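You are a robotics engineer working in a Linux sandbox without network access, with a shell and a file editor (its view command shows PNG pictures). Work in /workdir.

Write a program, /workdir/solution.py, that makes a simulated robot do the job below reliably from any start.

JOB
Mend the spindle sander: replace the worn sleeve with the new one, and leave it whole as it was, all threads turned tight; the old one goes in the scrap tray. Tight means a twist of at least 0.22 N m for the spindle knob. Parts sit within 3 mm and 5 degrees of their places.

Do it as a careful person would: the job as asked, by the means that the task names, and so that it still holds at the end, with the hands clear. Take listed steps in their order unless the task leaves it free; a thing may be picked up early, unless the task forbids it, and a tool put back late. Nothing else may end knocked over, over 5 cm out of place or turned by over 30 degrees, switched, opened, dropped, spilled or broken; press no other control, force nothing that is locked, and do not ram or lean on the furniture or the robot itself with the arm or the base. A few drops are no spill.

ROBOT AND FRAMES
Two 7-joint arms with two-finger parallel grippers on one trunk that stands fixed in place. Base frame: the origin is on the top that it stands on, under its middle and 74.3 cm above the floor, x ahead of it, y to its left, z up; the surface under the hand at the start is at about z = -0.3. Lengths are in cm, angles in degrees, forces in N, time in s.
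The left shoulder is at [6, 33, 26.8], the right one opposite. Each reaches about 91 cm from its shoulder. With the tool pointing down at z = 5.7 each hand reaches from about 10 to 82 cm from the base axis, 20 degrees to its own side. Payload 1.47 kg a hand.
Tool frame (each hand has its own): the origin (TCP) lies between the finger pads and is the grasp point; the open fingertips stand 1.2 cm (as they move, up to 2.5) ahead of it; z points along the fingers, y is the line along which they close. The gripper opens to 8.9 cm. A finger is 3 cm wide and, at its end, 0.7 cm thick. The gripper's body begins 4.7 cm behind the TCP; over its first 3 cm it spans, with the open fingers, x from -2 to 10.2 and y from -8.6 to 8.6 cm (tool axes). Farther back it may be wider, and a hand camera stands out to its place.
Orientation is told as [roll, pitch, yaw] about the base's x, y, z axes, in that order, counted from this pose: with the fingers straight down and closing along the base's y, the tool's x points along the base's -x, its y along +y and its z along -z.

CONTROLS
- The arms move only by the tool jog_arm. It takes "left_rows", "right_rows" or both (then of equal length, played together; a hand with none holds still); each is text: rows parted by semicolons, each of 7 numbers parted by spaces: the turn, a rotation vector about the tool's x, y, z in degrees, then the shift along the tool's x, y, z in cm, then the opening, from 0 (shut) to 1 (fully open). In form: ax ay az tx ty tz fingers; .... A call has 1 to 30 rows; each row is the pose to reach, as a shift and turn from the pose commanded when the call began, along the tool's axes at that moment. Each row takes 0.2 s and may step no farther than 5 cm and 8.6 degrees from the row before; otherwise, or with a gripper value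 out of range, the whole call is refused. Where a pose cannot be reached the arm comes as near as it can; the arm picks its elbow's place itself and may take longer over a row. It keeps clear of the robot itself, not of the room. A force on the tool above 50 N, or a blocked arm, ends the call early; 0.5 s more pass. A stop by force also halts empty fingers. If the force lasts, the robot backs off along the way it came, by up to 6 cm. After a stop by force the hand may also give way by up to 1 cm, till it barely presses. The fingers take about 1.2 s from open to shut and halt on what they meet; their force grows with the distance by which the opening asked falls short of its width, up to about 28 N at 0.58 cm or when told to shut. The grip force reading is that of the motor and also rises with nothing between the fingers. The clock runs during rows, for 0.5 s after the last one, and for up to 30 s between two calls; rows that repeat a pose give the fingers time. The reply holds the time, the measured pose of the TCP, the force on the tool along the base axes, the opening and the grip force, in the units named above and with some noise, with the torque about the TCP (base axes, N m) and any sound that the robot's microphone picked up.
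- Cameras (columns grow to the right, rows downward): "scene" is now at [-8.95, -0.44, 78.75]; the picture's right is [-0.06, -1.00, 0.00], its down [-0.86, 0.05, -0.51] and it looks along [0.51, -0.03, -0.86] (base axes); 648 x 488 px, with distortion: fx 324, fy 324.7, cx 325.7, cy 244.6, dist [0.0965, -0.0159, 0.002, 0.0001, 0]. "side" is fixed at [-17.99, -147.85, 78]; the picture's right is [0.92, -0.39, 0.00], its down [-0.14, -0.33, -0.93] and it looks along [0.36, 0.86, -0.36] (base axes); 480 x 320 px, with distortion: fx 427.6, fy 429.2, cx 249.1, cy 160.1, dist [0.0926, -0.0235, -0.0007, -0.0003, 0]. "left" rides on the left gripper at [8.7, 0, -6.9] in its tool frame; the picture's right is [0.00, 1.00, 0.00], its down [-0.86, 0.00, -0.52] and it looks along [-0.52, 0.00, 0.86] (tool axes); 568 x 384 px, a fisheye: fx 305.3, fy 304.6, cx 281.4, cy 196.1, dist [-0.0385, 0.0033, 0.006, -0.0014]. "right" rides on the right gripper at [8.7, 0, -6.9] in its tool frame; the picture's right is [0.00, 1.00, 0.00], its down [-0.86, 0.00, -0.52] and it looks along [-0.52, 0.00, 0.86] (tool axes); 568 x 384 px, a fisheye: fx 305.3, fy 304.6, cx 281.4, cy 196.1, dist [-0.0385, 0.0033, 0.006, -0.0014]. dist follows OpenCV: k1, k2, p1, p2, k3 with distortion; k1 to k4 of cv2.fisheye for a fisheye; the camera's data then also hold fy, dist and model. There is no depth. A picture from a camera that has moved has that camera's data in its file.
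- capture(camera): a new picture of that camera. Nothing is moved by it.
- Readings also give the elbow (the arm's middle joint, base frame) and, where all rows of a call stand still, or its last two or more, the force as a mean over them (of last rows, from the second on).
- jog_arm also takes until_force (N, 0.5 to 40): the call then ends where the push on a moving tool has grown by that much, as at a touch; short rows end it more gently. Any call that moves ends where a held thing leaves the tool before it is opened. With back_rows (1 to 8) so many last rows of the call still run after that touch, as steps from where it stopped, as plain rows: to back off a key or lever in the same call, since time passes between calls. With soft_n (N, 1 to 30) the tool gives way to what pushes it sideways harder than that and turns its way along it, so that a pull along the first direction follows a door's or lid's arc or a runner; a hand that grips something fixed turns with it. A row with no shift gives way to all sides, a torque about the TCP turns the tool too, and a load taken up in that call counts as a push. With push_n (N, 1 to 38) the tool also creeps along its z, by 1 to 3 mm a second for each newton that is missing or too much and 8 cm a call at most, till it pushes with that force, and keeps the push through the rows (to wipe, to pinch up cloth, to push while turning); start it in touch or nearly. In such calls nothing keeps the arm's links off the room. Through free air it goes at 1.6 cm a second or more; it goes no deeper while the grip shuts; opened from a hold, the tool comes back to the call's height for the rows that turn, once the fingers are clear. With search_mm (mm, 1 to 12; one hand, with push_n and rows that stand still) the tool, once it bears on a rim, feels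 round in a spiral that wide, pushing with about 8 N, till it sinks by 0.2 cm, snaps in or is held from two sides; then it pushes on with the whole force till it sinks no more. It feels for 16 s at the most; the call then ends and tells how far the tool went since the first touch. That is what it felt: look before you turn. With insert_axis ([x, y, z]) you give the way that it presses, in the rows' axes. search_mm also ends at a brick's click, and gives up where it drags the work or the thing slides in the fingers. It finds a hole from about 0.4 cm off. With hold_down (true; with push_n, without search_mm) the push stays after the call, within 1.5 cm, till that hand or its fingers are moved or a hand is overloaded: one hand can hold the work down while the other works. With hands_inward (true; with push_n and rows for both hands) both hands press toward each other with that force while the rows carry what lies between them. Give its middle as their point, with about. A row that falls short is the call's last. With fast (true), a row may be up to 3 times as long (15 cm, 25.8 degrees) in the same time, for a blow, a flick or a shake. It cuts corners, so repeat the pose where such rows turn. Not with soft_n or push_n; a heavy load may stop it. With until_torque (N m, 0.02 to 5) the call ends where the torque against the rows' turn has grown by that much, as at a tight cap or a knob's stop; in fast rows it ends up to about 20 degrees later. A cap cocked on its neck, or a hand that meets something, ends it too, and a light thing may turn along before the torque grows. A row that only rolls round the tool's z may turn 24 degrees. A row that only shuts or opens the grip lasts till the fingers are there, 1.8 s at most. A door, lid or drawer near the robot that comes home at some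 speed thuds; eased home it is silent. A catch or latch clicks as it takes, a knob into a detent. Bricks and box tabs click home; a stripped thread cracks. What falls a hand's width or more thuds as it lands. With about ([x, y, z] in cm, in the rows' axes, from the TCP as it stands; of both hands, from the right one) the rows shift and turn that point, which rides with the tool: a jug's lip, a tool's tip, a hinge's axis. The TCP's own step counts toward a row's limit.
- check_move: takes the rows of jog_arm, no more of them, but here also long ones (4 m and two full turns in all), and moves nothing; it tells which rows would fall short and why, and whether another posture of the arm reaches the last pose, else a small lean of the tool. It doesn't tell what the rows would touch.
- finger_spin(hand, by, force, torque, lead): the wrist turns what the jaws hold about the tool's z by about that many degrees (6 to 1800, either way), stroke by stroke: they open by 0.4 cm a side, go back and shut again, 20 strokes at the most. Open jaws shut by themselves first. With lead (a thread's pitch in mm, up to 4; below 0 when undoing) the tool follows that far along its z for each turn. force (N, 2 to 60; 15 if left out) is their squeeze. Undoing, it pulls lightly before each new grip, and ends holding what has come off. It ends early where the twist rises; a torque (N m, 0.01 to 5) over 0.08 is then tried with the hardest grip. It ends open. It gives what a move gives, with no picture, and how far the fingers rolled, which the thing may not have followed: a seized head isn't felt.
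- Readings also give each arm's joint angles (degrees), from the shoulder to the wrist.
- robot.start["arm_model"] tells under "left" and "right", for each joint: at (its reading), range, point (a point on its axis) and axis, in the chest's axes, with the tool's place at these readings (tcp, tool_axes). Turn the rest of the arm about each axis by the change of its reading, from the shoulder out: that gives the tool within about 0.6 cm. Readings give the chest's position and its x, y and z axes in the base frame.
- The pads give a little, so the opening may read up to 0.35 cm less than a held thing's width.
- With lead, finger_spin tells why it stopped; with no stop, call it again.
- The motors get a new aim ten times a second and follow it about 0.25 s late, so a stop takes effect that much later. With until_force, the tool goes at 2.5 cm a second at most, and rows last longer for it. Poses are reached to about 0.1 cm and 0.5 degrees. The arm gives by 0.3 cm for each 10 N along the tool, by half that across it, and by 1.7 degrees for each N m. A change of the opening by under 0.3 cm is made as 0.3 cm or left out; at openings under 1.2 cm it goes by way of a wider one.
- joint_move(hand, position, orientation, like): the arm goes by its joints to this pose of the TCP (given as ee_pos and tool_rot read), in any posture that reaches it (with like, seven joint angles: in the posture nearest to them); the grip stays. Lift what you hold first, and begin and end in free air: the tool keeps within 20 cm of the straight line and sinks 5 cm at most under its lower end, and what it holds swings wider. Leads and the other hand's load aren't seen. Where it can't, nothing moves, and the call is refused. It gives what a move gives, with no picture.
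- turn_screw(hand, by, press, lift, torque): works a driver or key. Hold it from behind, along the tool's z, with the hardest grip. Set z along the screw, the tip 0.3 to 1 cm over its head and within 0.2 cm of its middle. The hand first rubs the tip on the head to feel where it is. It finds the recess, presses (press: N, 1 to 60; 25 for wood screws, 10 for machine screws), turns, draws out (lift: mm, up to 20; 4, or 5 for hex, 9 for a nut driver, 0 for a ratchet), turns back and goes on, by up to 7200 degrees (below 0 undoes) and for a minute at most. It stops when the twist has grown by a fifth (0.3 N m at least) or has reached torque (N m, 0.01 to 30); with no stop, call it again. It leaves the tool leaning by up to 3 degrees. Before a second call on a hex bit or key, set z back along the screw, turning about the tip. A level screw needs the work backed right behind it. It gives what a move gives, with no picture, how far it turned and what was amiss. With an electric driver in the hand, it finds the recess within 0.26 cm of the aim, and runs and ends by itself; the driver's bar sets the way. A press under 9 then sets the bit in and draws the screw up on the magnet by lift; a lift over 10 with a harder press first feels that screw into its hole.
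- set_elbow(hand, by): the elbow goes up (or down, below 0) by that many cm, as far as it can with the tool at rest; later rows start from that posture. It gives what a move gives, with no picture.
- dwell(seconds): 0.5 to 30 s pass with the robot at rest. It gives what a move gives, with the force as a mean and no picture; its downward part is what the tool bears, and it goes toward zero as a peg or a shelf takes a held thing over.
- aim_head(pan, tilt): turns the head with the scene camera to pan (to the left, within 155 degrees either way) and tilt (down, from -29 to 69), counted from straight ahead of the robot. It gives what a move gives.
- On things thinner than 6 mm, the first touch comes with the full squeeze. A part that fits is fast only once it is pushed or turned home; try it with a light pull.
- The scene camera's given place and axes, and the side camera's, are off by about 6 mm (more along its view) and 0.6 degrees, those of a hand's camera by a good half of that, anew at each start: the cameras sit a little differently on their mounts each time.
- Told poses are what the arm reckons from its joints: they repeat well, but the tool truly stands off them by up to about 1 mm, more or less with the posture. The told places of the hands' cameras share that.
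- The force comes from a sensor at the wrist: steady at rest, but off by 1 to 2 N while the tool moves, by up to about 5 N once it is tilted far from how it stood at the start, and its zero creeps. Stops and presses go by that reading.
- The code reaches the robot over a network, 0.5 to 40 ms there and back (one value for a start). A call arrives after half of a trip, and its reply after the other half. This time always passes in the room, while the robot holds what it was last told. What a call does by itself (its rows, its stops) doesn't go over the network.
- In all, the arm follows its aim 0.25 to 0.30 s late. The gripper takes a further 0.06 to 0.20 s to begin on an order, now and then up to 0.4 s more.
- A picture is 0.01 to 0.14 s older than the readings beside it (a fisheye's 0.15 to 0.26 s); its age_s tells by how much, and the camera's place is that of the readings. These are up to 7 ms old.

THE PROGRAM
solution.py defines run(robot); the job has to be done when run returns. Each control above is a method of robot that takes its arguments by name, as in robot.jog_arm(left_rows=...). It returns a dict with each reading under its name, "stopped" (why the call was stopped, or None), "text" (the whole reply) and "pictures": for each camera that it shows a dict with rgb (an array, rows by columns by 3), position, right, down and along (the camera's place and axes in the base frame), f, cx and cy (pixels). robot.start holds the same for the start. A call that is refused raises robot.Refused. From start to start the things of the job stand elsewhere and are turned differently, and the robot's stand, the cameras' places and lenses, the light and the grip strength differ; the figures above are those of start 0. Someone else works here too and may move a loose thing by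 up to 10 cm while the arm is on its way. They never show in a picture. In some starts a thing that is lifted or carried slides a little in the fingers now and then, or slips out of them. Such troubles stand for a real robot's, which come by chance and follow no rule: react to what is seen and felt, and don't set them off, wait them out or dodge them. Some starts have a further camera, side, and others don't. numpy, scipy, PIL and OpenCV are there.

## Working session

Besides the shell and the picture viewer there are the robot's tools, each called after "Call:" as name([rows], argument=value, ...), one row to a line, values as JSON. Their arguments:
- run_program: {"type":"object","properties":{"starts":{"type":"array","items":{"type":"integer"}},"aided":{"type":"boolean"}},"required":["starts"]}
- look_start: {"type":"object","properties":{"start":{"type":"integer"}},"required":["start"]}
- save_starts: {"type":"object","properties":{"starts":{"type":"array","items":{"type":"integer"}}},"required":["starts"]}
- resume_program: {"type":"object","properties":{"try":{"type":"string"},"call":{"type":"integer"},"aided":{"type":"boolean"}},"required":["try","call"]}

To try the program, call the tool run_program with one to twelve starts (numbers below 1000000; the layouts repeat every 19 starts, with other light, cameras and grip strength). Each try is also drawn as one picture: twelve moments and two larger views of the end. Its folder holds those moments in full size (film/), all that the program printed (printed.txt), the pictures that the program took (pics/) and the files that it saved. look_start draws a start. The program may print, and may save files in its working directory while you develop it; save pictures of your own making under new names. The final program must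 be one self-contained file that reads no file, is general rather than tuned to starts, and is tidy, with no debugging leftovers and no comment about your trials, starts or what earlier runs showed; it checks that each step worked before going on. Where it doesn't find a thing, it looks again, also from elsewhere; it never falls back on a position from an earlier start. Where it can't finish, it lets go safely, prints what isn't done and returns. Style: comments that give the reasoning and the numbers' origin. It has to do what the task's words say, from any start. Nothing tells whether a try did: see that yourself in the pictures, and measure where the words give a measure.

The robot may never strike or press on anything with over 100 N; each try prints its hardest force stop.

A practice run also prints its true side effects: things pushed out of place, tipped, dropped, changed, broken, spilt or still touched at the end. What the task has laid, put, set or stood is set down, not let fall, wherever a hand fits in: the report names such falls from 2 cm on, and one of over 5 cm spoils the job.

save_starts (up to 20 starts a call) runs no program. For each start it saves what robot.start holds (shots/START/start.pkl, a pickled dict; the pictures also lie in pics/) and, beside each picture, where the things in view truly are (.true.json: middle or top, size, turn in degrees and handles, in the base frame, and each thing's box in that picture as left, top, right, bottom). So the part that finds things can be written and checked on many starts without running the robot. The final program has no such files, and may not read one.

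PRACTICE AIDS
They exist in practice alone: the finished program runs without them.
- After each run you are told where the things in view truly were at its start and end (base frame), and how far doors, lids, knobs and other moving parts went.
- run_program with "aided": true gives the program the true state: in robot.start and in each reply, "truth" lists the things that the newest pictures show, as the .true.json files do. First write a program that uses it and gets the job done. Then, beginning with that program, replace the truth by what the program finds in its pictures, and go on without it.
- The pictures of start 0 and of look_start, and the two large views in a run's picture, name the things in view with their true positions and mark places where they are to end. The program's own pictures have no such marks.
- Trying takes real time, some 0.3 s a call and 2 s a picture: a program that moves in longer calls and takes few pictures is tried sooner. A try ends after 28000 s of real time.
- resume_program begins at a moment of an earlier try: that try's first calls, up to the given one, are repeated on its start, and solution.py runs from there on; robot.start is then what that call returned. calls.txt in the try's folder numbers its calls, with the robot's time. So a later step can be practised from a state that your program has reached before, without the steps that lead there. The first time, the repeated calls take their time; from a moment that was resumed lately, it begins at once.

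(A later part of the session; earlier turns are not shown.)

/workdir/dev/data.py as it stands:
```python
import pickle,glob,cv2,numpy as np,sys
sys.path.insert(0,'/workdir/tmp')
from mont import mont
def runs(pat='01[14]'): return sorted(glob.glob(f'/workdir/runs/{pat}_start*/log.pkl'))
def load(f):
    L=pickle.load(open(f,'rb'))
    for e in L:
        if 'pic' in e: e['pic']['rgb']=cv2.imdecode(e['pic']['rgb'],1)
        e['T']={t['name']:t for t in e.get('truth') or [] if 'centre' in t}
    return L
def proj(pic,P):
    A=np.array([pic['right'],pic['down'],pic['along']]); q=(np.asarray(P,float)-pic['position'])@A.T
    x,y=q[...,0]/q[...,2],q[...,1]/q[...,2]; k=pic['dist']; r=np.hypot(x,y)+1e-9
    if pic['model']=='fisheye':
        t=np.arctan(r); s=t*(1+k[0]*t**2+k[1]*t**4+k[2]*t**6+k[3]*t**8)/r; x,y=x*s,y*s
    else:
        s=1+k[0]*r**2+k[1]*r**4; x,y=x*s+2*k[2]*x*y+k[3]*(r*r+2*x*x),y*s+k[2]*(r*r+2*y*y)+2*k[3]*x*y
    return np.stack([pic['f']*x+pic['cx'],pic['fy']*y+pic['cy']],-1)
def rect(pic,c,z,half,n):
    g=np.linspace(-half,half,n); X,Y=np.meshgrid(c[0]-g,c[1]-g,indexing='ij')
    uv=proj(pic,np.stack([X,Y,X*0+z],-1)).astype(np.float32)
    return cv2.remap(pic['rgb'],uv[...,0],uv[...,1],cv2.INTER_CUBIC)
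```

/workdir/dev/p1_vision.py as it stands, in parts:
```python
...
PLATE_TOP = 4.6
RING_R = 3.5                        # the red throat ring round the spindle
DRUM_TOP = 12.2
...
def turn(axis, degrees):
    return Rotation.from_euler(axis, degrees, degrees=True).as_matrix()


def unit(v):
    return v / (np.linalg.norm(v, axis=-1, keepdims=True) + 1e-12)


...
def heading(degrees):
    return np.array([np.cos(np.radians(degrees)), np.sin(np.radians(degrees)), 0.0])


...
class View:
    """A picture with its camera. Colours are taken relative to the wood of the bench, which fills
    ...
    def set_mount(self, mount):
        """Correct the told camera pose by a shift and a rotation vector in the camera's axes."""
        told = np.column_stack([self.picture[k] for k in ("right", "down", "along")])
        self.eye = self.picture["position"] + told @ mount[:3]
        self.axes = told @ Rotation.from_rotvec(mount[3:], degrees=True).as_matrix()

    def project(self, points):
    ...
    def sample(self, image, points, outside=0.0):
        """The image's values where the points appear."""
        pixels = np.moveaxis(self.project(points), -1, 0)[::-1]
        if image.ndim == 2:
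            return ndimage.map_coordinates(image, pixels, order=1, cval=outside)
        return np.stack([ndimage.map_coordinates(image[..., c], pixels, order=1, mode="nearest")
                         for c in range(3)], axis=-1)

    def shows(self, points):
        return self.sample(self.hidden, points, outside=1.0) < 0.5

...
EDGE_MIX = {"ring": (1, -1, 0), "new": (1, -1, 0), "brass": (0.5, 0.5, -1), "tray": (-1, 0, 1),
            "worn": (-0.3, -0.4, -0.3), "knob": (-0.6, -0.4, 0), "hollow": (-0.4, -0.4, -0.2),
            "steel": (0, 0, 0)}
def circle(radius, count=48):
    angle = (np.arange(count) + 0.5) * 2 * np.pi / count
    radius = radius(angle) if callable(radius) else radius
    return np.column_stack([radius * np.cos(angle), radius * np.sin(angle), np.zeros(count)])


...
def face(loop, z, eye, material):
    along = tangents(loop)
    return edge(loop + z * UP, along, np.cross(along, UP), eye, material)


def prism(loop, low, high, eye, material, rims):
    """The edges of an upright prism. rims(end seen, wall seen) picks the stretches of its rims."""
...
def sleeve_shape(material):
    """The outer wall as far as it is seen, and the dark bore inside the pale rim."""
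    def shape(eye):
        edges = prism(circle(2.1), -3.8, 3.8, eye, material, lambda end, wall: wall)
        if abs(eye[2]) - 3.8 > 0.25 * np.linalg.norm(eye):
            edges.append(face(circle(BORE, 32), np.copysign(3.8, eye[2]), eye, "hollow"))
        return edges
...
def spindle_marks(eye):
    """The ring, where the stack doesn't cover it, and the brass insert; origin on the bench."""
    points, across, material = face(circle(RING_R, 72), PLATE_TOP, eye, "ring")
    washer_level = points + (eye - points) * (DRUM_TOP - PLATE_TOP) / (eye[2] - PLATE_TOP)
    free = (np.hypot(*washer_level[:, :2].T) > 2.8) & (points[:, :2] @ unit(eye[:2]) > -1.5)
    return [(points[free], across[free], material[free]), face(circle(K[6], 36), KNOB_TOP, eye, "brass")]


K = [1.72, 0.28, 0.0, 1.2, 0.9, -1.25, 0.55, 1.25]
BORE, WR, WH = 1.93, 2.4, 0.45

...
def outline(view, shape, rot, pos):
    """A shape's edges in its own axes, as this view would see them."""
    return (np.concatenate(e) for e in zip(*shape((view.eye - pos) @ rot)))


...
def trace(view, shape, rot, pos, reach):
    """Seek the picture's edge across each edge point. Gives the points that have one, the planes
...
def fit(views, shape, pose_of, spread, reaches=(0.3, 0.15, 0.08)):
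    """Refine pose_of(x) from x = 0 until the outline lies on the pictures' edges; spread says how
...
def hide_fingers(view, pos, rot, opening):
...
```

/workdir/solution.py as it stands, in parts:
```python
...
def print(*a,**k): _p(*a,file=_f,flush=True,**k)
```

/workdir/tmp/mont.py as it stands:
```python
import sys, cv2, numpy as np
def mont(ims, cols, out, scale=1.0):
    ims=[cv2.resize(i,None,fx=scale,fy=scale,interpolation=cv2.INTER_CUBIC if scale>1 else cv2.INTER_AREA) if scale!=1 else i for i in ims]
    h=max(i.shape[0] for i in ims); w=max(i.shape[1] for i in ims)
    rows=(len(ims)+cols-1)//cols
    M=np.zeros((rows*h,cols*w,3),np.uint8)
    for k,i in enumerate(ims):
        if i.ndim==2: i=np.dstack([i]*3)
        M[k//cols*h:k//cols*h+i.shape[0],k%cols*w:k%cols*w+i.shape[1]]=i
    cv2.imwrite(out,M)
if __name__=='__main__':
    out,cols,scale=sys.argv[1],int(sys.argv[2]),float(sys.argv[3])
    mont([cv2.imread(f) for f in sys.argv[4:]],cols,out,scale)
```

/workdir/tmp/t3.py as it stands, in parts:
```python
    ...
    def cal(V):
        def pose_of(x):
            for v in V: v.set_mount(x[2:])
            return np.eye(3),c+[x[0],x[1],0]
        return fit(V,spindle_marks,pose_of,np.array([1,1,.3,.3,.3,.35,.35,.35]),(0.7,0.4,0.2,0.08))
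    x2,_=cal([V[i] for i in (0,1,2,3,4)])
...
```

View /workdir/tmp/m.png

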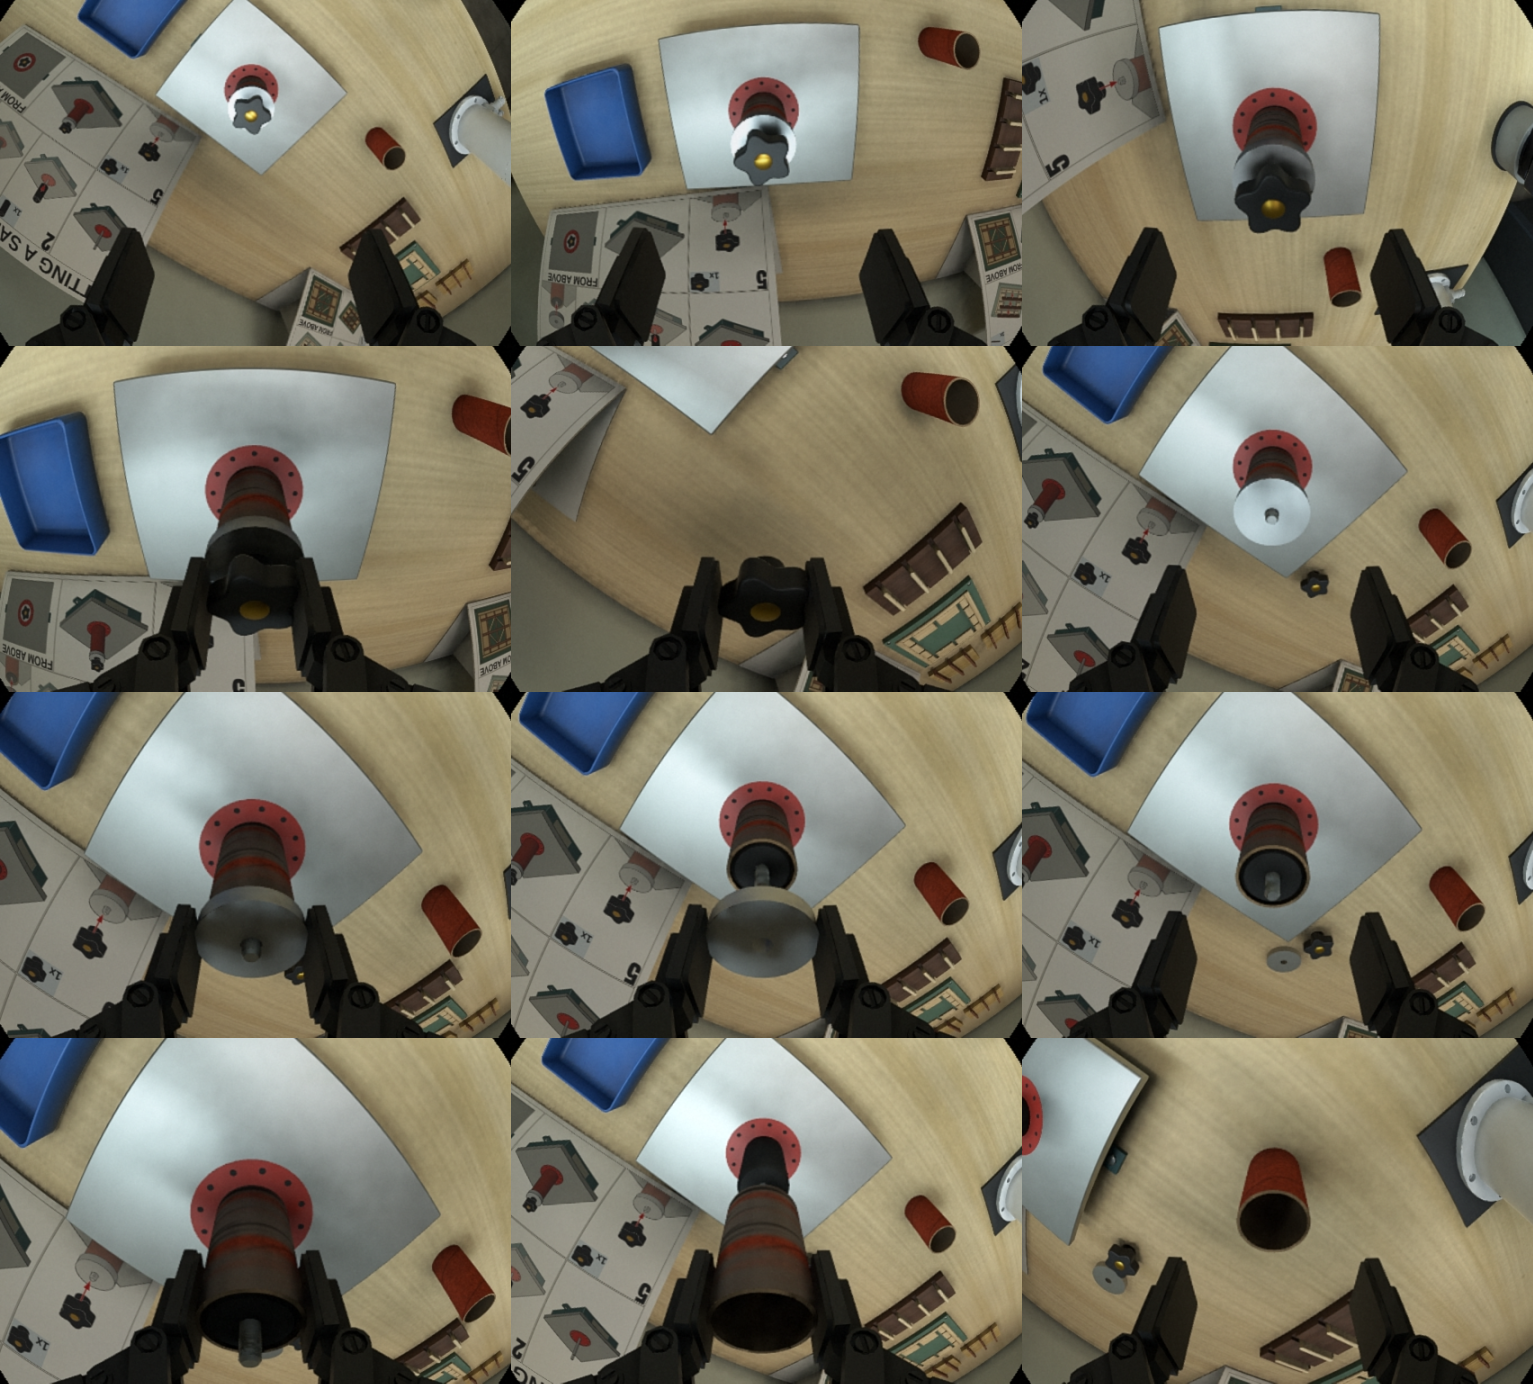

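```bash
cd /workdir && cat > tmp/t5.py <<'E'
import sys; sys.path.insert(0,'dev')
from data import *
import p1_vision as pv
from p1_vision import *
# pixel-based fit for studying intrinsics
def pix_trace(view,shape,rot,pos,reach):
    points, across, material = outline(view, shape, rot, pos)
    at, across = points @ rot.T + pos, across @ rot.T
    pixel = np.linalg.norm(at - view.eye, axis=1, keepdims=True) / view.picture["f"]
    half = int(max(2 * reach / pixel.mean(), 4)) + 2
    offsets = np.arange(-half, half + 1) * 0.5
    along = unit(np.cross(across, at - view.eye)) * pixel
    lines = at[:, None] + offsets[:, None] * (across * pixel)[:, None]
    profile = np.mean([view.sample(view.colour, lines + s * along[:, None]) for s in (-1.2, 0, 1.2)], axis=0)
    fall = profile[:, :-4] - profile[:, 4:]
    mix = np.array([EDGE_MIX[name] for name in material], float)[:, None]
    change = np.hypot(fall.mean(axis=2), 1.5 * (fall[..., 0] - fall[..., 2]))
    strength = np.where(mix.any(axis=2), np.sum(fall * mix, axis=2), change)
    peak = strength[:, 1:-1].argmax(axis=1) + 1
    before, top, after = (strength[np.arange(len(peak)), peak + s] for s in (-1, 0, 1))
    offset = offsets[peak + 2] + 0.25 * (before - after) / np.minimum(before - 2 * top + after, -1e-9)
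    good = view.shows(at) & (top > 0.025) & (top >= before) & (top >= after)
    q=at + offset[:, None] * pixel * across
    uv=view.project(q); t=unit(view.project(q+along)-uv); n=np.column_stack([t[:,1],-t[:,0]])
    n*=np.sign(np.sum(n*(view.project(q+across*pixel)-uv),axis=1))[:,None]
    return points[good],uv[good],n[good],material[good]
CAL=pickle.load(open('tmp/cal.pkl','rb'))
for f in runs():
    L=load(f); m,p,c=CAL[f]
    V=[View(dict(e['pic']),m) for e in L if e['tag']=='cal']
    T=[pix_trace(v,spindle_marks,np.eye(3),p,0.1) for v in V]
    base=dict(V[0].picture)
    def res(x,sp):
        out=[]
        for v,(P,uv,n,mat) in zip(V,T):
            v.set_mount(x[2:8]); v.picture.update(f=base['f']*(1+x[8]/100),fy=base['fy']*(1+x[8]/100),cx=base['cx']+x[9],cy=base['cy']+x[10])
            P=P.copy(); r=mat=='ring'; P[r,:2]*=1+x[11]/3.5; P[~r,:2]*=1+x[12]/.55; P[r,2]+=x[13]; P[:,2]+=x[14]
            out.append(np.sum((v.project(P+p+[x[0],x[1],0])-uv)*n,axis=1))
        return np.concatenate(out+[x/sp])
    for sp in ([1,1,3,3,3,3,3,3,1e-4,1e-4,1e-4,1,1,1,1e-4],[1,1,3,3,3,3,3,3,5,1e-4,1e-4,1,1,1e-4,1e-4]):
        sp=np.array(sp); s=least_squares(res,np.zeros(15),args=(sp,),loss='soft_l1',f_scale=0.5,x_scale=sp)
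        print(f[18:25],s.x[2:9].round(2),s.x[11:14].round(3),np.sqrt(np.mean(s.fun**2)).round(3))
E
python3 tmp/t5.py
```

```text
start1/ [ 0.51  0.28  0.12 -0.22 -0.59  1.56  0.  ] [0.035 0.014 0.123] 0.304
start1/ [ 0.43  0.73 -0.08  1.38 -0.4   1.26  5.64] [-0.11  -0.014  0.   ] 0.317
start2/ [-0.37  0.09  0.37  0.01  0.26 -0.37  0.  ] [0.049 0.016 0.088] 0.256
start2/ [-0.38  0.29  0.26  0.72  0.33 -0.5   2.4 ] [-0.008  0.004  0.   ] 0.264
start3/ [-0.25  0.07  0.46  0.04  0.01  0.97  0.  ] [0.049 0.012 0.012] 0.364
start3/ [-0.24  0.34  0.36  0.99 -0.01  0.99  3.43] [-0.047 -0.006  0.   ] 0.36
start10 [ 0.49  0.02  0.71  0.53 -1.48  2.82  0.  ] [0.048 0.017 0.091] 0.273
start10 [ 0.65  0.18  0.62  1.08 -2.06  3.83  1.89] [0.01  0.008 0.   ] 0.283
start11 [ 1.18  0.13 -0.01  0.   -5.47  9.19 -0.  ] [0.076 0.018 0.16 ] 0.398
start11 [ 1.56  0.15 -0.05 -0.07 -6.74 11.29 -0.43] [0.146 0.027 0.   ] 0.436
start13 [ 0.38 -0.12 -0.66 -0.52 -0.76  1.67  0.  ] [0.061 0.019 0.082] 0.281
start13 [ 0.35  0.18 -0.83  0.5  -0.69  1.56  3.63] [-0.03   0.001  0.   ] 0.292
start14 [ 0.27  0.19  0.24 -0.4  -0.36  0.64  0.  ] [0.064 0.027 0.11 ] 0.414
start14 [ 0.29  0.5   0.08  0.71 -0.46  0.8   3.85] [-0.032  0.008  0.   ] 0.424
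start15 [-0.44  0.08 -0.19 -0.14  0.05 -0.6   0.  ] [0.041 0.017 0.127] 0.264
start15 [-0.59  0.29 -0.33  0.58  0.56 -1.46  2.45] [-0.01   0.007  0.   ] 0.285
start16 [-0.47  0.07 -0.27 -0.07  0.9  -1.78  0.  ] [0.049 0.016 0.092] 0.406
start16 [-0.43  0.43 -0.43  1.17  0.78 -1.62  4.32] [-0.063 -0.005  0.   ] 0.416
start4/ [ 1.8   0.37  0.36  0.35 -6.02  9.95  0.  ] [0.091 0.021 0.171] 0.349
start4/ [ 2.11  0.78  0.21  1.54 -7.21 12.21  4.17] [0.03  0.007 0.   ] 0.389
start5/ [-0.21 -0.13  0.6  -0.06  0.78 -1.05  0.  ] [ 0.089  0.024 -0.032] 0.422
start5/ [-0.31  0.21  0.5   1.12  1.11 -1.65  4.26] [-0.037 -0.001 -0.   ] 0.414
start6/ [ 0.11 -0.17  0.55  0.53  0.83 -0.88 -0.  ] [0.07  0.021 0.027] 0.273
start6/ [ 0.08 -0.16  0.54  0.56  0.9  -1.01  0.05] [0.072 0.021 0.   ] 0.274
start7/ [ 1.33  0.09 -0.07  0.02 -3.53  6.62  0.  ] [0.097 0.022 0.048] 0.315
start7/ [ 1.25  0.12 -0.11  0.17 -3.28  6.23  0.46] [0.086 0.02  0.   ] 0.317
start8/ [ 0.54 -0.21  0.19  0.22 -1.59  2.77  0.  ] [0.011 0.02  0.181] 0.321
start8/ [ 0.58 -0.01  0.04  0.92 -1.74  3.06  2.28] [-0.03   0.009  0.   ] 0.36
start9/ [ 0.19 -0.19  1.01 -0.25 -0.92  1.79  0.  ] [0.062 0.019 0.054] 0.285
start9/ [ 0.15  0.16  0.87  0.99 -0.81  1.62  4.34] [-0.055 -0.004  0.   ] 0.281
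```

```bash
cd /workdir && python3 - <<'E'
s=open('dev/p1_vision.py').read()
s=s.replace("RING_R = 3.5                        # the red throat ring round the spindle","RING_R, RING_TOP = 3.55, 4.7        # the red throat ring round the spindle")
s=s.replace('face(circle(RING_R, 72), PLATE_TOP, eye, "ring")','face(circle(RING_R, 72), RING_TOP, eye, "ring")')
s=s.replace("(DRUM_TOP - PLATE_TOP) / (eye[2] - PLATE_TOP)","(DRUM_TOP - RING_TOP) / (eye[2] - RING_TOP)")
s=s.replace("-1.25, 0.55, 1.25]","-1.25, 0.565, 1.25]")
open('dev/p1_vision.py','w').write(s)
E
sed -i 's/np.array(\[1,1,.3,.3,.3,.35,.35,.35\])/np.array([1,1,.25,.25,.5,.3,.3,.3])/' tmp/t3.py; python3 tmp/t3.py | cut -c1-150 | head -15
cat > tmp/t6.py <<'E'
import sys; sys.path.insert(0,'dev')
from data import *
import p1_vision as pv
from p1_vision import *
CAL=pickle.load(open('tmp/cal.pkl','rb'))
SH={'spindle knob':knob_shape,'drum washer':washer_shape,'worn sleeve':sleeve_shape('worn'),'new sleeve':sleeve_shape('new')}
def truepose(e,n):
    t=e['T'][n]; p=np.array(t['centre'],float)
    if n=='spindle knob': p-=0.14*heading(t['yaw'])
    return turn('z',t['yaw']),p
def mk(e,m):
    v=View(e['pic'],m); hide_fingers(v,e['p'],e['R'],e['o']); return v
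def draw(v,shape,rot,pos,half=3.2,n=260):
    P,A,M=outline(v,shape,rot,pos); uv=v.project(P@rot.T+pos); c=v.project(pos); h=half*305/np.linalg.norm(pos-v.eye); s=n/(2*h)
    im=cv2.warpAffine(v.picture['rgb'],np.array([[s,0,n/2-s*c[0]],[0,s,n/2-s*c[1]]]),(n,n),flags=cv2.INTER_CUBIC)
    im=(255*(im/255.)**0.6).astype(np.uint8)[...,::-1].copy()
    for q in (uv-c)*s+n/2:
        if 0<q[0]<n-1 and 0<q[1]<n-1: im[int(round(q[1])),int(round(q[0]))]=(0,255,0); im[int(round(q[1])),int(round(q[0]))-1]=(0,255,0)
    return im
if __name__=='__main__':
  ims=[]
  for f in runs()[3:9:2]:
    L=load(f); m=CAL[f][0]
    for tag,n in (('knob open','spindle knob'),('held spindle knob',0),('near spindle knob',0),('held drum washer',0),('near drum washer',0),('held new sleeve',0)):
        n=n or tag.split(' ',1)[1]; e=[e for e in L if e['tag']==tag][-2 if 'held' in tag else -1]; v=mk(e,m); R,p=truepose(e,n)
        x,s=fit([v],SH[n],lambda x:(turn('z',x[3])@R,p+x[:3]),np.array([.3,.3,.05,5]))
        print(tag,x.round(2),round(s,2)); ims.append(draw(v,SH[n],turn('z',x[3])@R,p+x[:3],5.5 if 'sleeve' in n else 3))
  mont(ims,6,'tmp/m.png')
E
python3 tmp/t6.py
```

```text
start1/ [-0.02  0.04  0.27  0.26  0.04 -0.26  0.27  0.14] 0.99 [ 0.    0.    0.   -0.02 -0.03] 0.065 0.029 0.2
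start2/ [ 0.09  0.06 -0.3   0.09  0.36 -0.01  0.    0.06] 1.0 [-0.    0.   -0.   -0.01 -0.01] 0.023 0.031 0.2
start3/ [-0.04  0.06 -0.36  0.04  0.43 -0.07  0.39  0.34] 0.99 [-0.    0.01 -0.01  0.03  0.03] 0.063 0.051 0.2
start10 [-0.01  0.04  0.04 -0.02  0.65  0.47  0.11  0.13] 1.0 [ 0.   -0.    0.01 -0.01 -0.01] 0.042 0.047 0.2
start11 [-0.01 -0.11 -0.39  0.   -0.26 -0.12 -0.06  0.22] 0.95 [-0.    0.    0.    0.02 -0.05] 0.093 0.04 0.2
start13 [ 0.04 -0.05  0.1  -0.1  -0.59 -0.43  0.17  0.13] 1.0 [-0.   -0.   -0.    0.   -0.01] 0.042 0.024 0.2
start14 [-0.1   0.06  0.16  0.24  0.35 -0.24  0.03  0.01] 0.98 [-0.    0.01 -0.01 -0.04 -0.03] 0.056 0.071 0.2
start15 [-0.    0.   -0.36  0.07 -0.22 -0.14 -0.26 -0.1 ] 1.0 [0.   0.   0.01 0.   0.  ] 0.027 0.032 0.2
start16 [ 0.06  0.02 -0.17  0.06 -0.27 -0.05 -0.12 -0.11] 0.98 [ 0.01 -0.    0.01 -0.02 -0.01] 0.065 0.07 0.2
start4/ [-0.    0.02  0.14  0.15  0.09  0.25 -0.1   0.06] 0.99 [-0.   -0.   -0.01  0.02 -0.01] 0.041 0.06 0.2
start5/ [ 0.01  0.01 -0.03 -0.1   0.77  0.01  0.13  0.02] 0.99 [ 0.01  0.01 -0.02 -0.02 -0.02] 0.053 0.053 0.2
start6/ [-0.02 -0.01  0.27 -0.15  0.64  0.56  0.25  0.07] 1.0 [-0.   -0.01  0.01  0.02  0.  ] 0.033 0.035 0.2
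start7/ [ 0.06  0.    0.2   0.01 -0.06  0.08  0.3   0.27] 1.0 [-0.01 -0.   -0.01  0.03  0.02] 0.034 0.031 0.2
start8/ [ 0.04 -0.1   0.07 -0.27  0.01  0.15  0.03  0.05] 1.0 [ 0.    0.    0.01  0.   -0.01] 0.069 0.044 0.2
start9/ [ 0.03  0.08 -0.09 -0.18  1.05 -0.23  0.07  0.15] 1.0 [-0.    0.   -0.02 -0.01  0.  ] 0.035 0.023 0.2
knob open [ 0.13  0.03 -0.1   0.78] 0.77
held spindle knob [-0.    0.11 -0.1   0.49] 0.75
near spindle knob [-0.06  0.03 -0.14  1.19] 0.82
held drum washer [ 0.02 -0.   -0.03  8.83] 1.0
near drum washer [ 0.02  0.07 -0.02 -4.08] 0.96
held new sleeve [0.   0.02 0.02 0.02] 0.78
knob open [ 0.14  0.03 -0.11  0.38] 0.76
held spindle knob [ 0.01  0.1  -0.12 -0.21] 0.87
near spindle knob [ 0.02  0.05 -0.14 -1.02] 0.96
held drum washer [ 0.01  0.   -0.03  7.59] 0.98
near drum washer [-0.03  0.04 -0.02 -6.12] 0.93
held new sleeve [-0.01  0.03 -0.03 -0.03] 0.65
knob open [ 0.01  0.01 -0.12  2.71] 0.67
held spindle knob [-0.01  0.07 -0.14  0.43] 0.83
near spindle knob [ 0.13  0.11 -0.13  0.73] 0.93
held drum washer [-0.03 -0.01 -0.02 -9.93] 0.98
near drum washer [-0.02 -0.07 -0.02  7.14] 0.95
held new sleeve [ 0.01  0.   -0.04  0.02] 0.8
```

View /workdir/tmp/m.png

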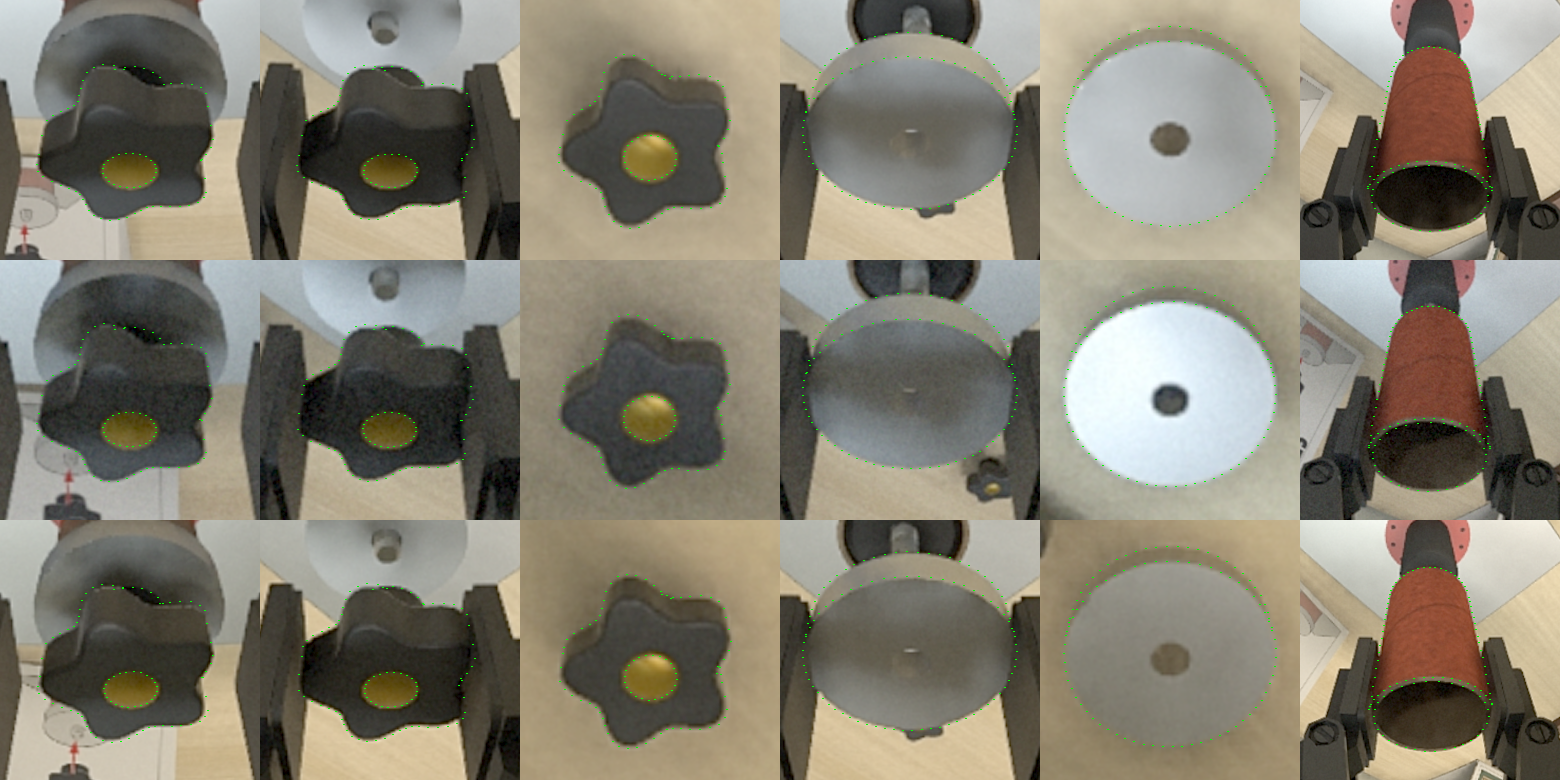

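```bash
cd /workdir && cat > tmp/t7.py <<'E'
import sys; sys.path.insert(0,'dev'); sys.path.insert(0,'tmp')
from t6 import *
S=[]
for f in runs():
    L=load(f); m=CAL[f][0]
    for tag,i in (('held spindle knob',1),('held spindle knob',4),('near spindle knob',-1)):
        E=[e for e in L if e['tag']==tag]
        if len(E)>max(i,0):
            e=E[i]; v=mk(e,m); v.red=v.yellow=v.light=None; S.append((v,*truepose(e,'spindle knob'),CAL[f][1]-CAL[f][2]))
def ev():
    X=[];Q=[]
    for v,R,p,d in S:
        x,s=fit([v],knob_shape,lambda x:(turn('z',x[3])@R,p+d+x[:3]),np.array([.3,.3,.3,5]),(0.2,0.1))
        rot,pos=turn('z',x[3])@R,p+d+x[:3]; P,pl,n=trace(v,knob_shape,rot,pos,0.08)
        miss=np.sum(unit(P@rot.T+pos-v.eye)@v.axes*pl,axis=1)*305
        X.append(x);Q.append(np.mean(np.log1p((miss/.7)**2)))
    return np.mean(Q),np.median(X,axis=0).round(3),np.std(X,axis=0).round(3)
best=ev(); print(best)
for step in (0.08,0.04,0.02):
    for i in (2,3,0,1,4,6,5):
        st=step*(0.5 if i in (0,1,6) else 1)
        for sg in (-1,1):
            while True:
                pv.K[i]+=sg*st; r=ev()
                if r[0]<best[0]-1e-3: best=r
                else: pv.K[i]-=sg*st; break
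    print(np.round(pv.K,3),best,flush=True)
E
time python3 tmp/t7.py
```

```text
(np.float64(0.46662741677099273), array([ 0.139,  0.165, -0.291, -0.096]), array([0.071, 0.051, 0.125, 0.464]))
[ 1.68   0.28  -0.08   1.12   0.82  -1.33   0.565  1.25 ] (np.float64(0.2968910835073665), array([-0.049, -0.059,  0.065, -0.285]), array([0.111, 0.098, 0.136, 0.492]))
[ 1.68   0.28  -0.12   1.12   0.82  -1.33   0.585  1.25 ] (np.float64(0.27182459074133614), array([-0.032, -0.045,  0.034, -0.13 ]), array([0.116, 0.103, 0.146, 0.479]))
[ 1.68   0.28  -0.12   1.14   0.88  -1.33   0.585  1.25 ] (np.float64(0.2264184513674013), array([ 0.031,  0.034, -0.075, -0.142]), array([0.079, 0.059, 0.093, 0.494]))
real	0m30.367s
user	0m30.419s
sys	0m0.148s
```

```bash
cd /workdir && cat > tmp/t7.py <<'E'
import sys; sys.path.insert(0,'dev'); sys.path.insert(0,'tmp')
from t6 import *
def getS(n,picks):
  S=[]
  for f in runs():
    L=load(f); m=CAL[f][0]
    for tag,i in picks:
        E=[e for e in L if e['tag']==tag+' '+n]
        if len(E)>max(i,0):
            e=E[i]; v=mk(e,m); v.red=v.yellow=v.light=None; S.append((v,*truepose(e,n),CAL[f][1]-CAL[f][2],e['R']))
  return S
def ev(S,shape,sz):
    X=[];Q=[]
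    for v,R,p,d,T in S:
        x,s=fit([v],shape,lambda x:(turn('z',x[3])@R,p+d+T@x[:3]),np.array([.3,.3,sz,5]),(0.2,0.1))
        rot,pos=turn('z',x[3])@R,p+d+T@x[:3]; P,pl,n=trace(v,shape,rot,pos,0.08)
        miss=np.sum(unit(P@rot.T+pos-v.eye)@v.axes*pl,axis=1)*305
        X.append(x);Q.append(np.mean(np.log1p((miss/.7)**2)))
    return np.mean(Q).round(4),np.median(X,axis=0).round(3),np.std(X,axis=0).round(3)
def tune(S,shape,get,put,idx):
  best=ev(S,shape,.005); print(best)
  for step in (0.04,0.02,0.02,0.01):
    for i in idx:
        for sg in (-1,1):
            while True:
                put(i,get(i)+sg*step); r=ev(S,shape,.005)
                if r[0]<best[0]-1e-3: best=r
                else: put(i,get(i)-sg*step); break
  print([round(get(i),3) for i in idx],best,ev(S,shape,.3),flush=True)
pv.K[:]=[1.68,.28,-.12,1.14,.88,-1.3,.58,1.25]
tune(getS('spindle knob',(('held',1),('held',4),('near',-1))),knob_shape,lambda i:pv.K[i],pv.K.__setitem__,range(7))
g=lambda i:getattr(pv,i); p=lambda i,v:setattr(pv,i,v)
tune(getS('drum washer',(('held',2),('held',5),('near',-1))),washer_shape,g,p,('WR','WH'))
tune(getS('new sleeve',(('held',0),('held',2),('near',-1))),SH['new sleeve'],g,p,('BORE',))
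E
time python3 tmp/t7.py
```

```text
(np.float64(0.2763), array([ 0.001, -0.002,  0.001, -0.185]), array([0.081, 0.045, 0.001, 0.435]))
[1.65, 0.27, -0.14, 1.18, 0.89, -1.27, 0.58] (np.float64(0.209), array([ 0.013, -0.007,  0.   , -0.176]), array([0.082, 0.045, 0.001, 0.448])) (np.float64(0.1883), array([ 0.011, -0.002,  0.014, -0.222]), array([0.073, 0.045, 0.057, 0.476]))
(np.float64(0.7425), array([ 0.018, -0.001,  0.   , -0.055]), array([0.073, 0.046, 0.   , 0.406]))
[2.36, 0.44] (np.float64(0.2282), array([ 0.029,  0.   , -0.001, -0.004]), array([0.066, 0.046, 0.001, 0.462])) (np.float64(0.1052), array([ 0.045, -0.002, -0.032,  0.01 ]), array([0.05 , 0.048, 0.098, 0.25 ]))
(np.float64(0.6856), array([-0.015, -0.002,  0.   , -0.024]), array([7.000e-02, 5.600e-02, 1.000e-03, 1.463e+00]))
[1.88] (np.float64(0.6071), array([-0.019,  0.008,  0.   , -0.042]), array([6.800e-02, 5.800e-02, 1.000e-03, 1.586e+00])) (np.float64(0.7335), array([-0.085, -0.004,  0.152,  0.   ]), array([0.083, 0.058, 0.088, 2.985]))
real	0m59.634s
user	0m59.498s
sys	0m0.246s
```

```bash
cd /workdir && python3 - <<'E'
s=open('dev/p1_vision.py').read()
s=s.replace("K = [1.72, 0.28, 0.0, 1.2, 0.9, -1.25, 0.565, 1.25]","K = [1.65, 0.27, -0.14, 1.18, 0.89, -1.25, 0.58, 1.25]")
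s=s.replace("BORE, WR, WH = 1.93, 2.4, 0.45","BORE, WR, WH, SR, SL = 1.88, 2.36, 0.44, 2.07, 3.8")
s=s.replace("prism(circle(2.1), -3.8, 3.8,","prism(circle(SR), -SL, 3.8,")
open('dev/p1_vision.py','w').write(s)
s=open('tmp/t7.py').read()
s=s[:s.index('pv.K[:]')]+'''
if __name__=='__main__':
  g=lambda i:getattr(pv,i); p=lambda i,v:setattr(pv,i,v)
  S=getS('new sleeve',(('held',0),('held',2),('near',-1)))
  tune(S,SH['new sleeve'],g,p,('BORE','SR','SL'))
  ims=[]
  for v,R,p,d,T in S[9:12]:
    x,s=fit([v],SH['new sleeve'],lambda x:(R,p+x),np.array([.3,.3,.3])); print(x,s)
    ims.append(draw(v,SH['new sleeve'],R,p+x,5.3,500))
  mont(ims,3,'tmp/m.png')
'''
open('tmp/t7.py','w').write(s)
E
python3 tmp/t3.py >/dev/null; time python3 tmp/t7.py
```

```text
(np.float64(0.6489), array([ 0.03 , -0.004,  0.   , -0.015]), array([6.200e-02, 5.700e-02, 1.000e-03, 3.737e+00]))
[1.88, 2.03, 3.76] (np.float64(0.3785), array([ 0.06 , -0.01 , -0.   , -0.011]), array([6.100e-02, 5.900e-02, 1.000e-03, 2.111e+00])) (np.float64(0.3171), array([ 0.074, -0.005, -0.069, -0.02 ]), array([0.077, 0.058, 0.111, 1.869]))
[-0.00273603  0.00024401 -0.05057929] 0.8333333333333334
[-0.0898485   0.0112638   0.02154834] 0.7941176470588235
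[-0.00358405 -0.03101655  0.1942457 ] 0.8557692307692307
real	0m19.587s
user	0m19.640s
sys	0m0.140s
```

View /workdir/tmp/m.png

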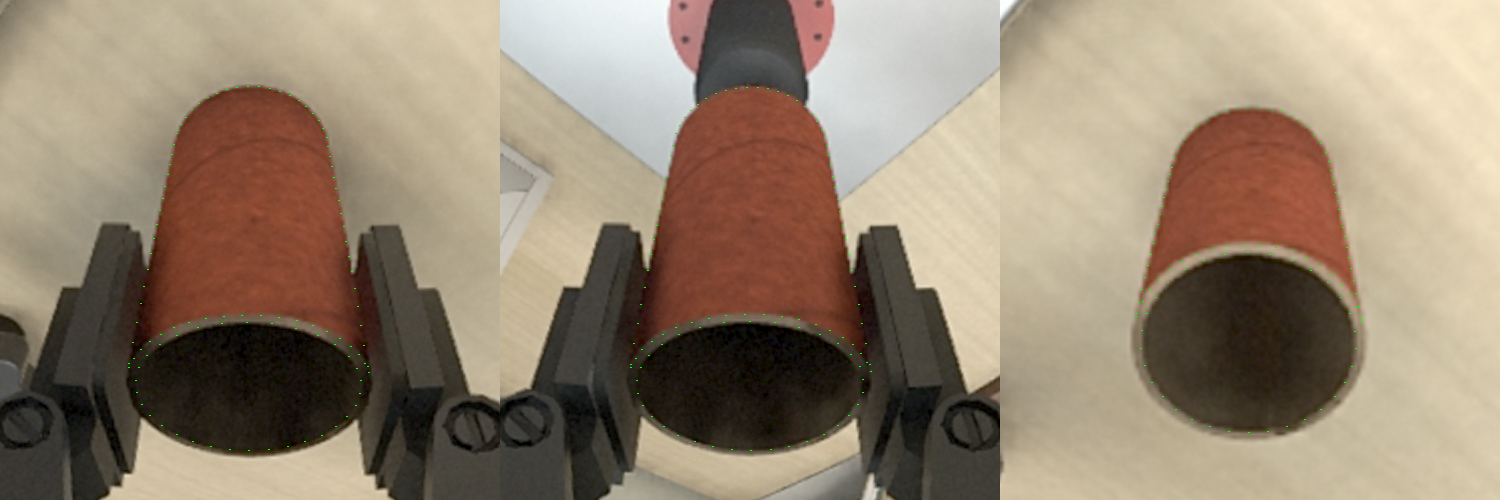

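```bash
cd /workdir && python3 - <<'E'
import pickle,numpy as np
s=pickle.load(open('shots/16/start.pkl','rb'))
print(s.keys())
for k in ('left','right'):
    m=s['arm_model'][k]
    print({a:(b if a!='joints' else None) for a,b in m.items()})
    for j in m['joints']: print(j)
print(s['left_elbow'],s['right_elbow'])
print({k:v for k,v in s['pictures']['scene'].items() if k!='rgb'})
for i in range(19):
    s=pickle.load(open(f'shots/{i}/start.pkl','rb')); print(i,np.round(s['left_ee_pos']),np.round(s['left_elbow']),s['left_joint angles'][6],np.round(s['right_ee_pos']),np.round(s['right_elbow']),s['right_joint angles'][6])
E
grep -h -E "^grip" runs/014_start*/log.txt | sed -E 's/.*p=(\[[^]]*\]) rpy=(\[[^]]*\]).*(q7=[^ ]*).*/\1 \2 \3/'; ls runs/014_start5; head -c 600 solution.py | tail -c 100; tail -5 solution.py; grep -n "log.txt" solution.py
```

```text
dict_keys(['stopped', 'text', 'time_s', 'left_ee_pos', 'left_tool_rot', 'left_contact_force', 'left_moment', 'left_opening', 'left_grip_force', 'left_joint angles', 'left_elbow', 'right_ee_pos', 'right_tool_rot', 'right_contact_force', 'right_moment', 'right_opening', 'right_grip_force', 'right_joint angles', 'right_elbow', 'chest position', 'chest axes', 'head pan, tilt', 'pictures', 'arm_model'])
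{'at': [25.59, 9.44, 15.63, 85.37, -2.52, 85.62, -138.83], 'range': [[-175.0, 175.0], [-116.0, 118.0], [-175.0, 175.0], [-3.0, 181.0], [-175.0, 175.0], [-95.0, 178.0], [-175.0, 175.0]], 'point': [[6.0, 33.0, 0.0], [6.0, 33.0, 0.0], [10.34, 30.92, 28.91], [14.22, 27.49, 28.08], [40.59, 4.86, 33.13], [40.59, 4.86, 33.13], [46.29, -0.14, 23.42]], 'axis': [[0.0, 0.0, -1.0], [0.4319, 0.9019, 0.0], [-0.148, 0.0709, -0.9865], [0.6556, 0.7538, -0.0442], [-0.75, 0.6569, 0.0778], [0.6588, 0.7523, -0.0003], [0.0013, -0.0008, 1.0]], 'slides': [False, False, False, False, False, False, False], 'tcp': [46.27, -0.13, 8.44], 'tool_axes': [[-1.0, 0.0007, 0.0013], [0.0007, 1.0, 0.0008], [-0.0013, 0.0008, -1.0]]}
[33.03 13.01 15.45] [0.  0.  1.3] q7=-132.0
[28.24  4.56 15.72] [-0.1  0.1 -1. ] q7=-129.1
[26.03  7.26 15.63] [ 0.  -0.1  2. ] q7=-109.9
[24.01 -0.39 15.44] [ 0.   0.2 -1.2] q7=-121.2
[27.65  2.98 15.35] [ 0.1 -0.1 -1.9] q7=-116.5
[26.74 -7.44 15.56] [ 0.2  0.2 -2.8] q7=-118.7
[25.8   0.78 15.99] [-0.2 -0.2 -6.9] q7=-127.8
[34.51 -0.44 15.96] [0.  0.  3.8] q7=-126.8
[28.    9.63 15.83] [-0.1  0.   1.2] q7=-122.5
[32.19 -0.15 15.78] [0.  0.  3.2] q7=-125.2
[22.88  9.16 15.33] [-0.5  0.  -0.7] q7=-126.8
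[26.66  4.64 15.9 ] [-0.1 -0.3 -6.6] q7=-131.1
calls.txt
film
film.png
log.pkl
log.txt
pics
printed.txt
solution.py
np.array(r[k+'_contact_force']); s.m = np.array(r[k+'_moment']); s.opening = r[k+'_opening']; s.gf =        task('drum washer',lambda:c,(13.8,12.2))
        task('spindle knob',lambda:c,(13.8,13.6))
    except RuntimeError as e: print(e)
_f=open('log.txt','w'); _p=print
def print(*a,**k): _p(*a,file=_f,flush=True,**k)
123:_f=open('log.txt','w'); _p=printTraceback (most recent call last):
  File "<stdin>", line 7, in <module>
KeyError: 'joints'
```

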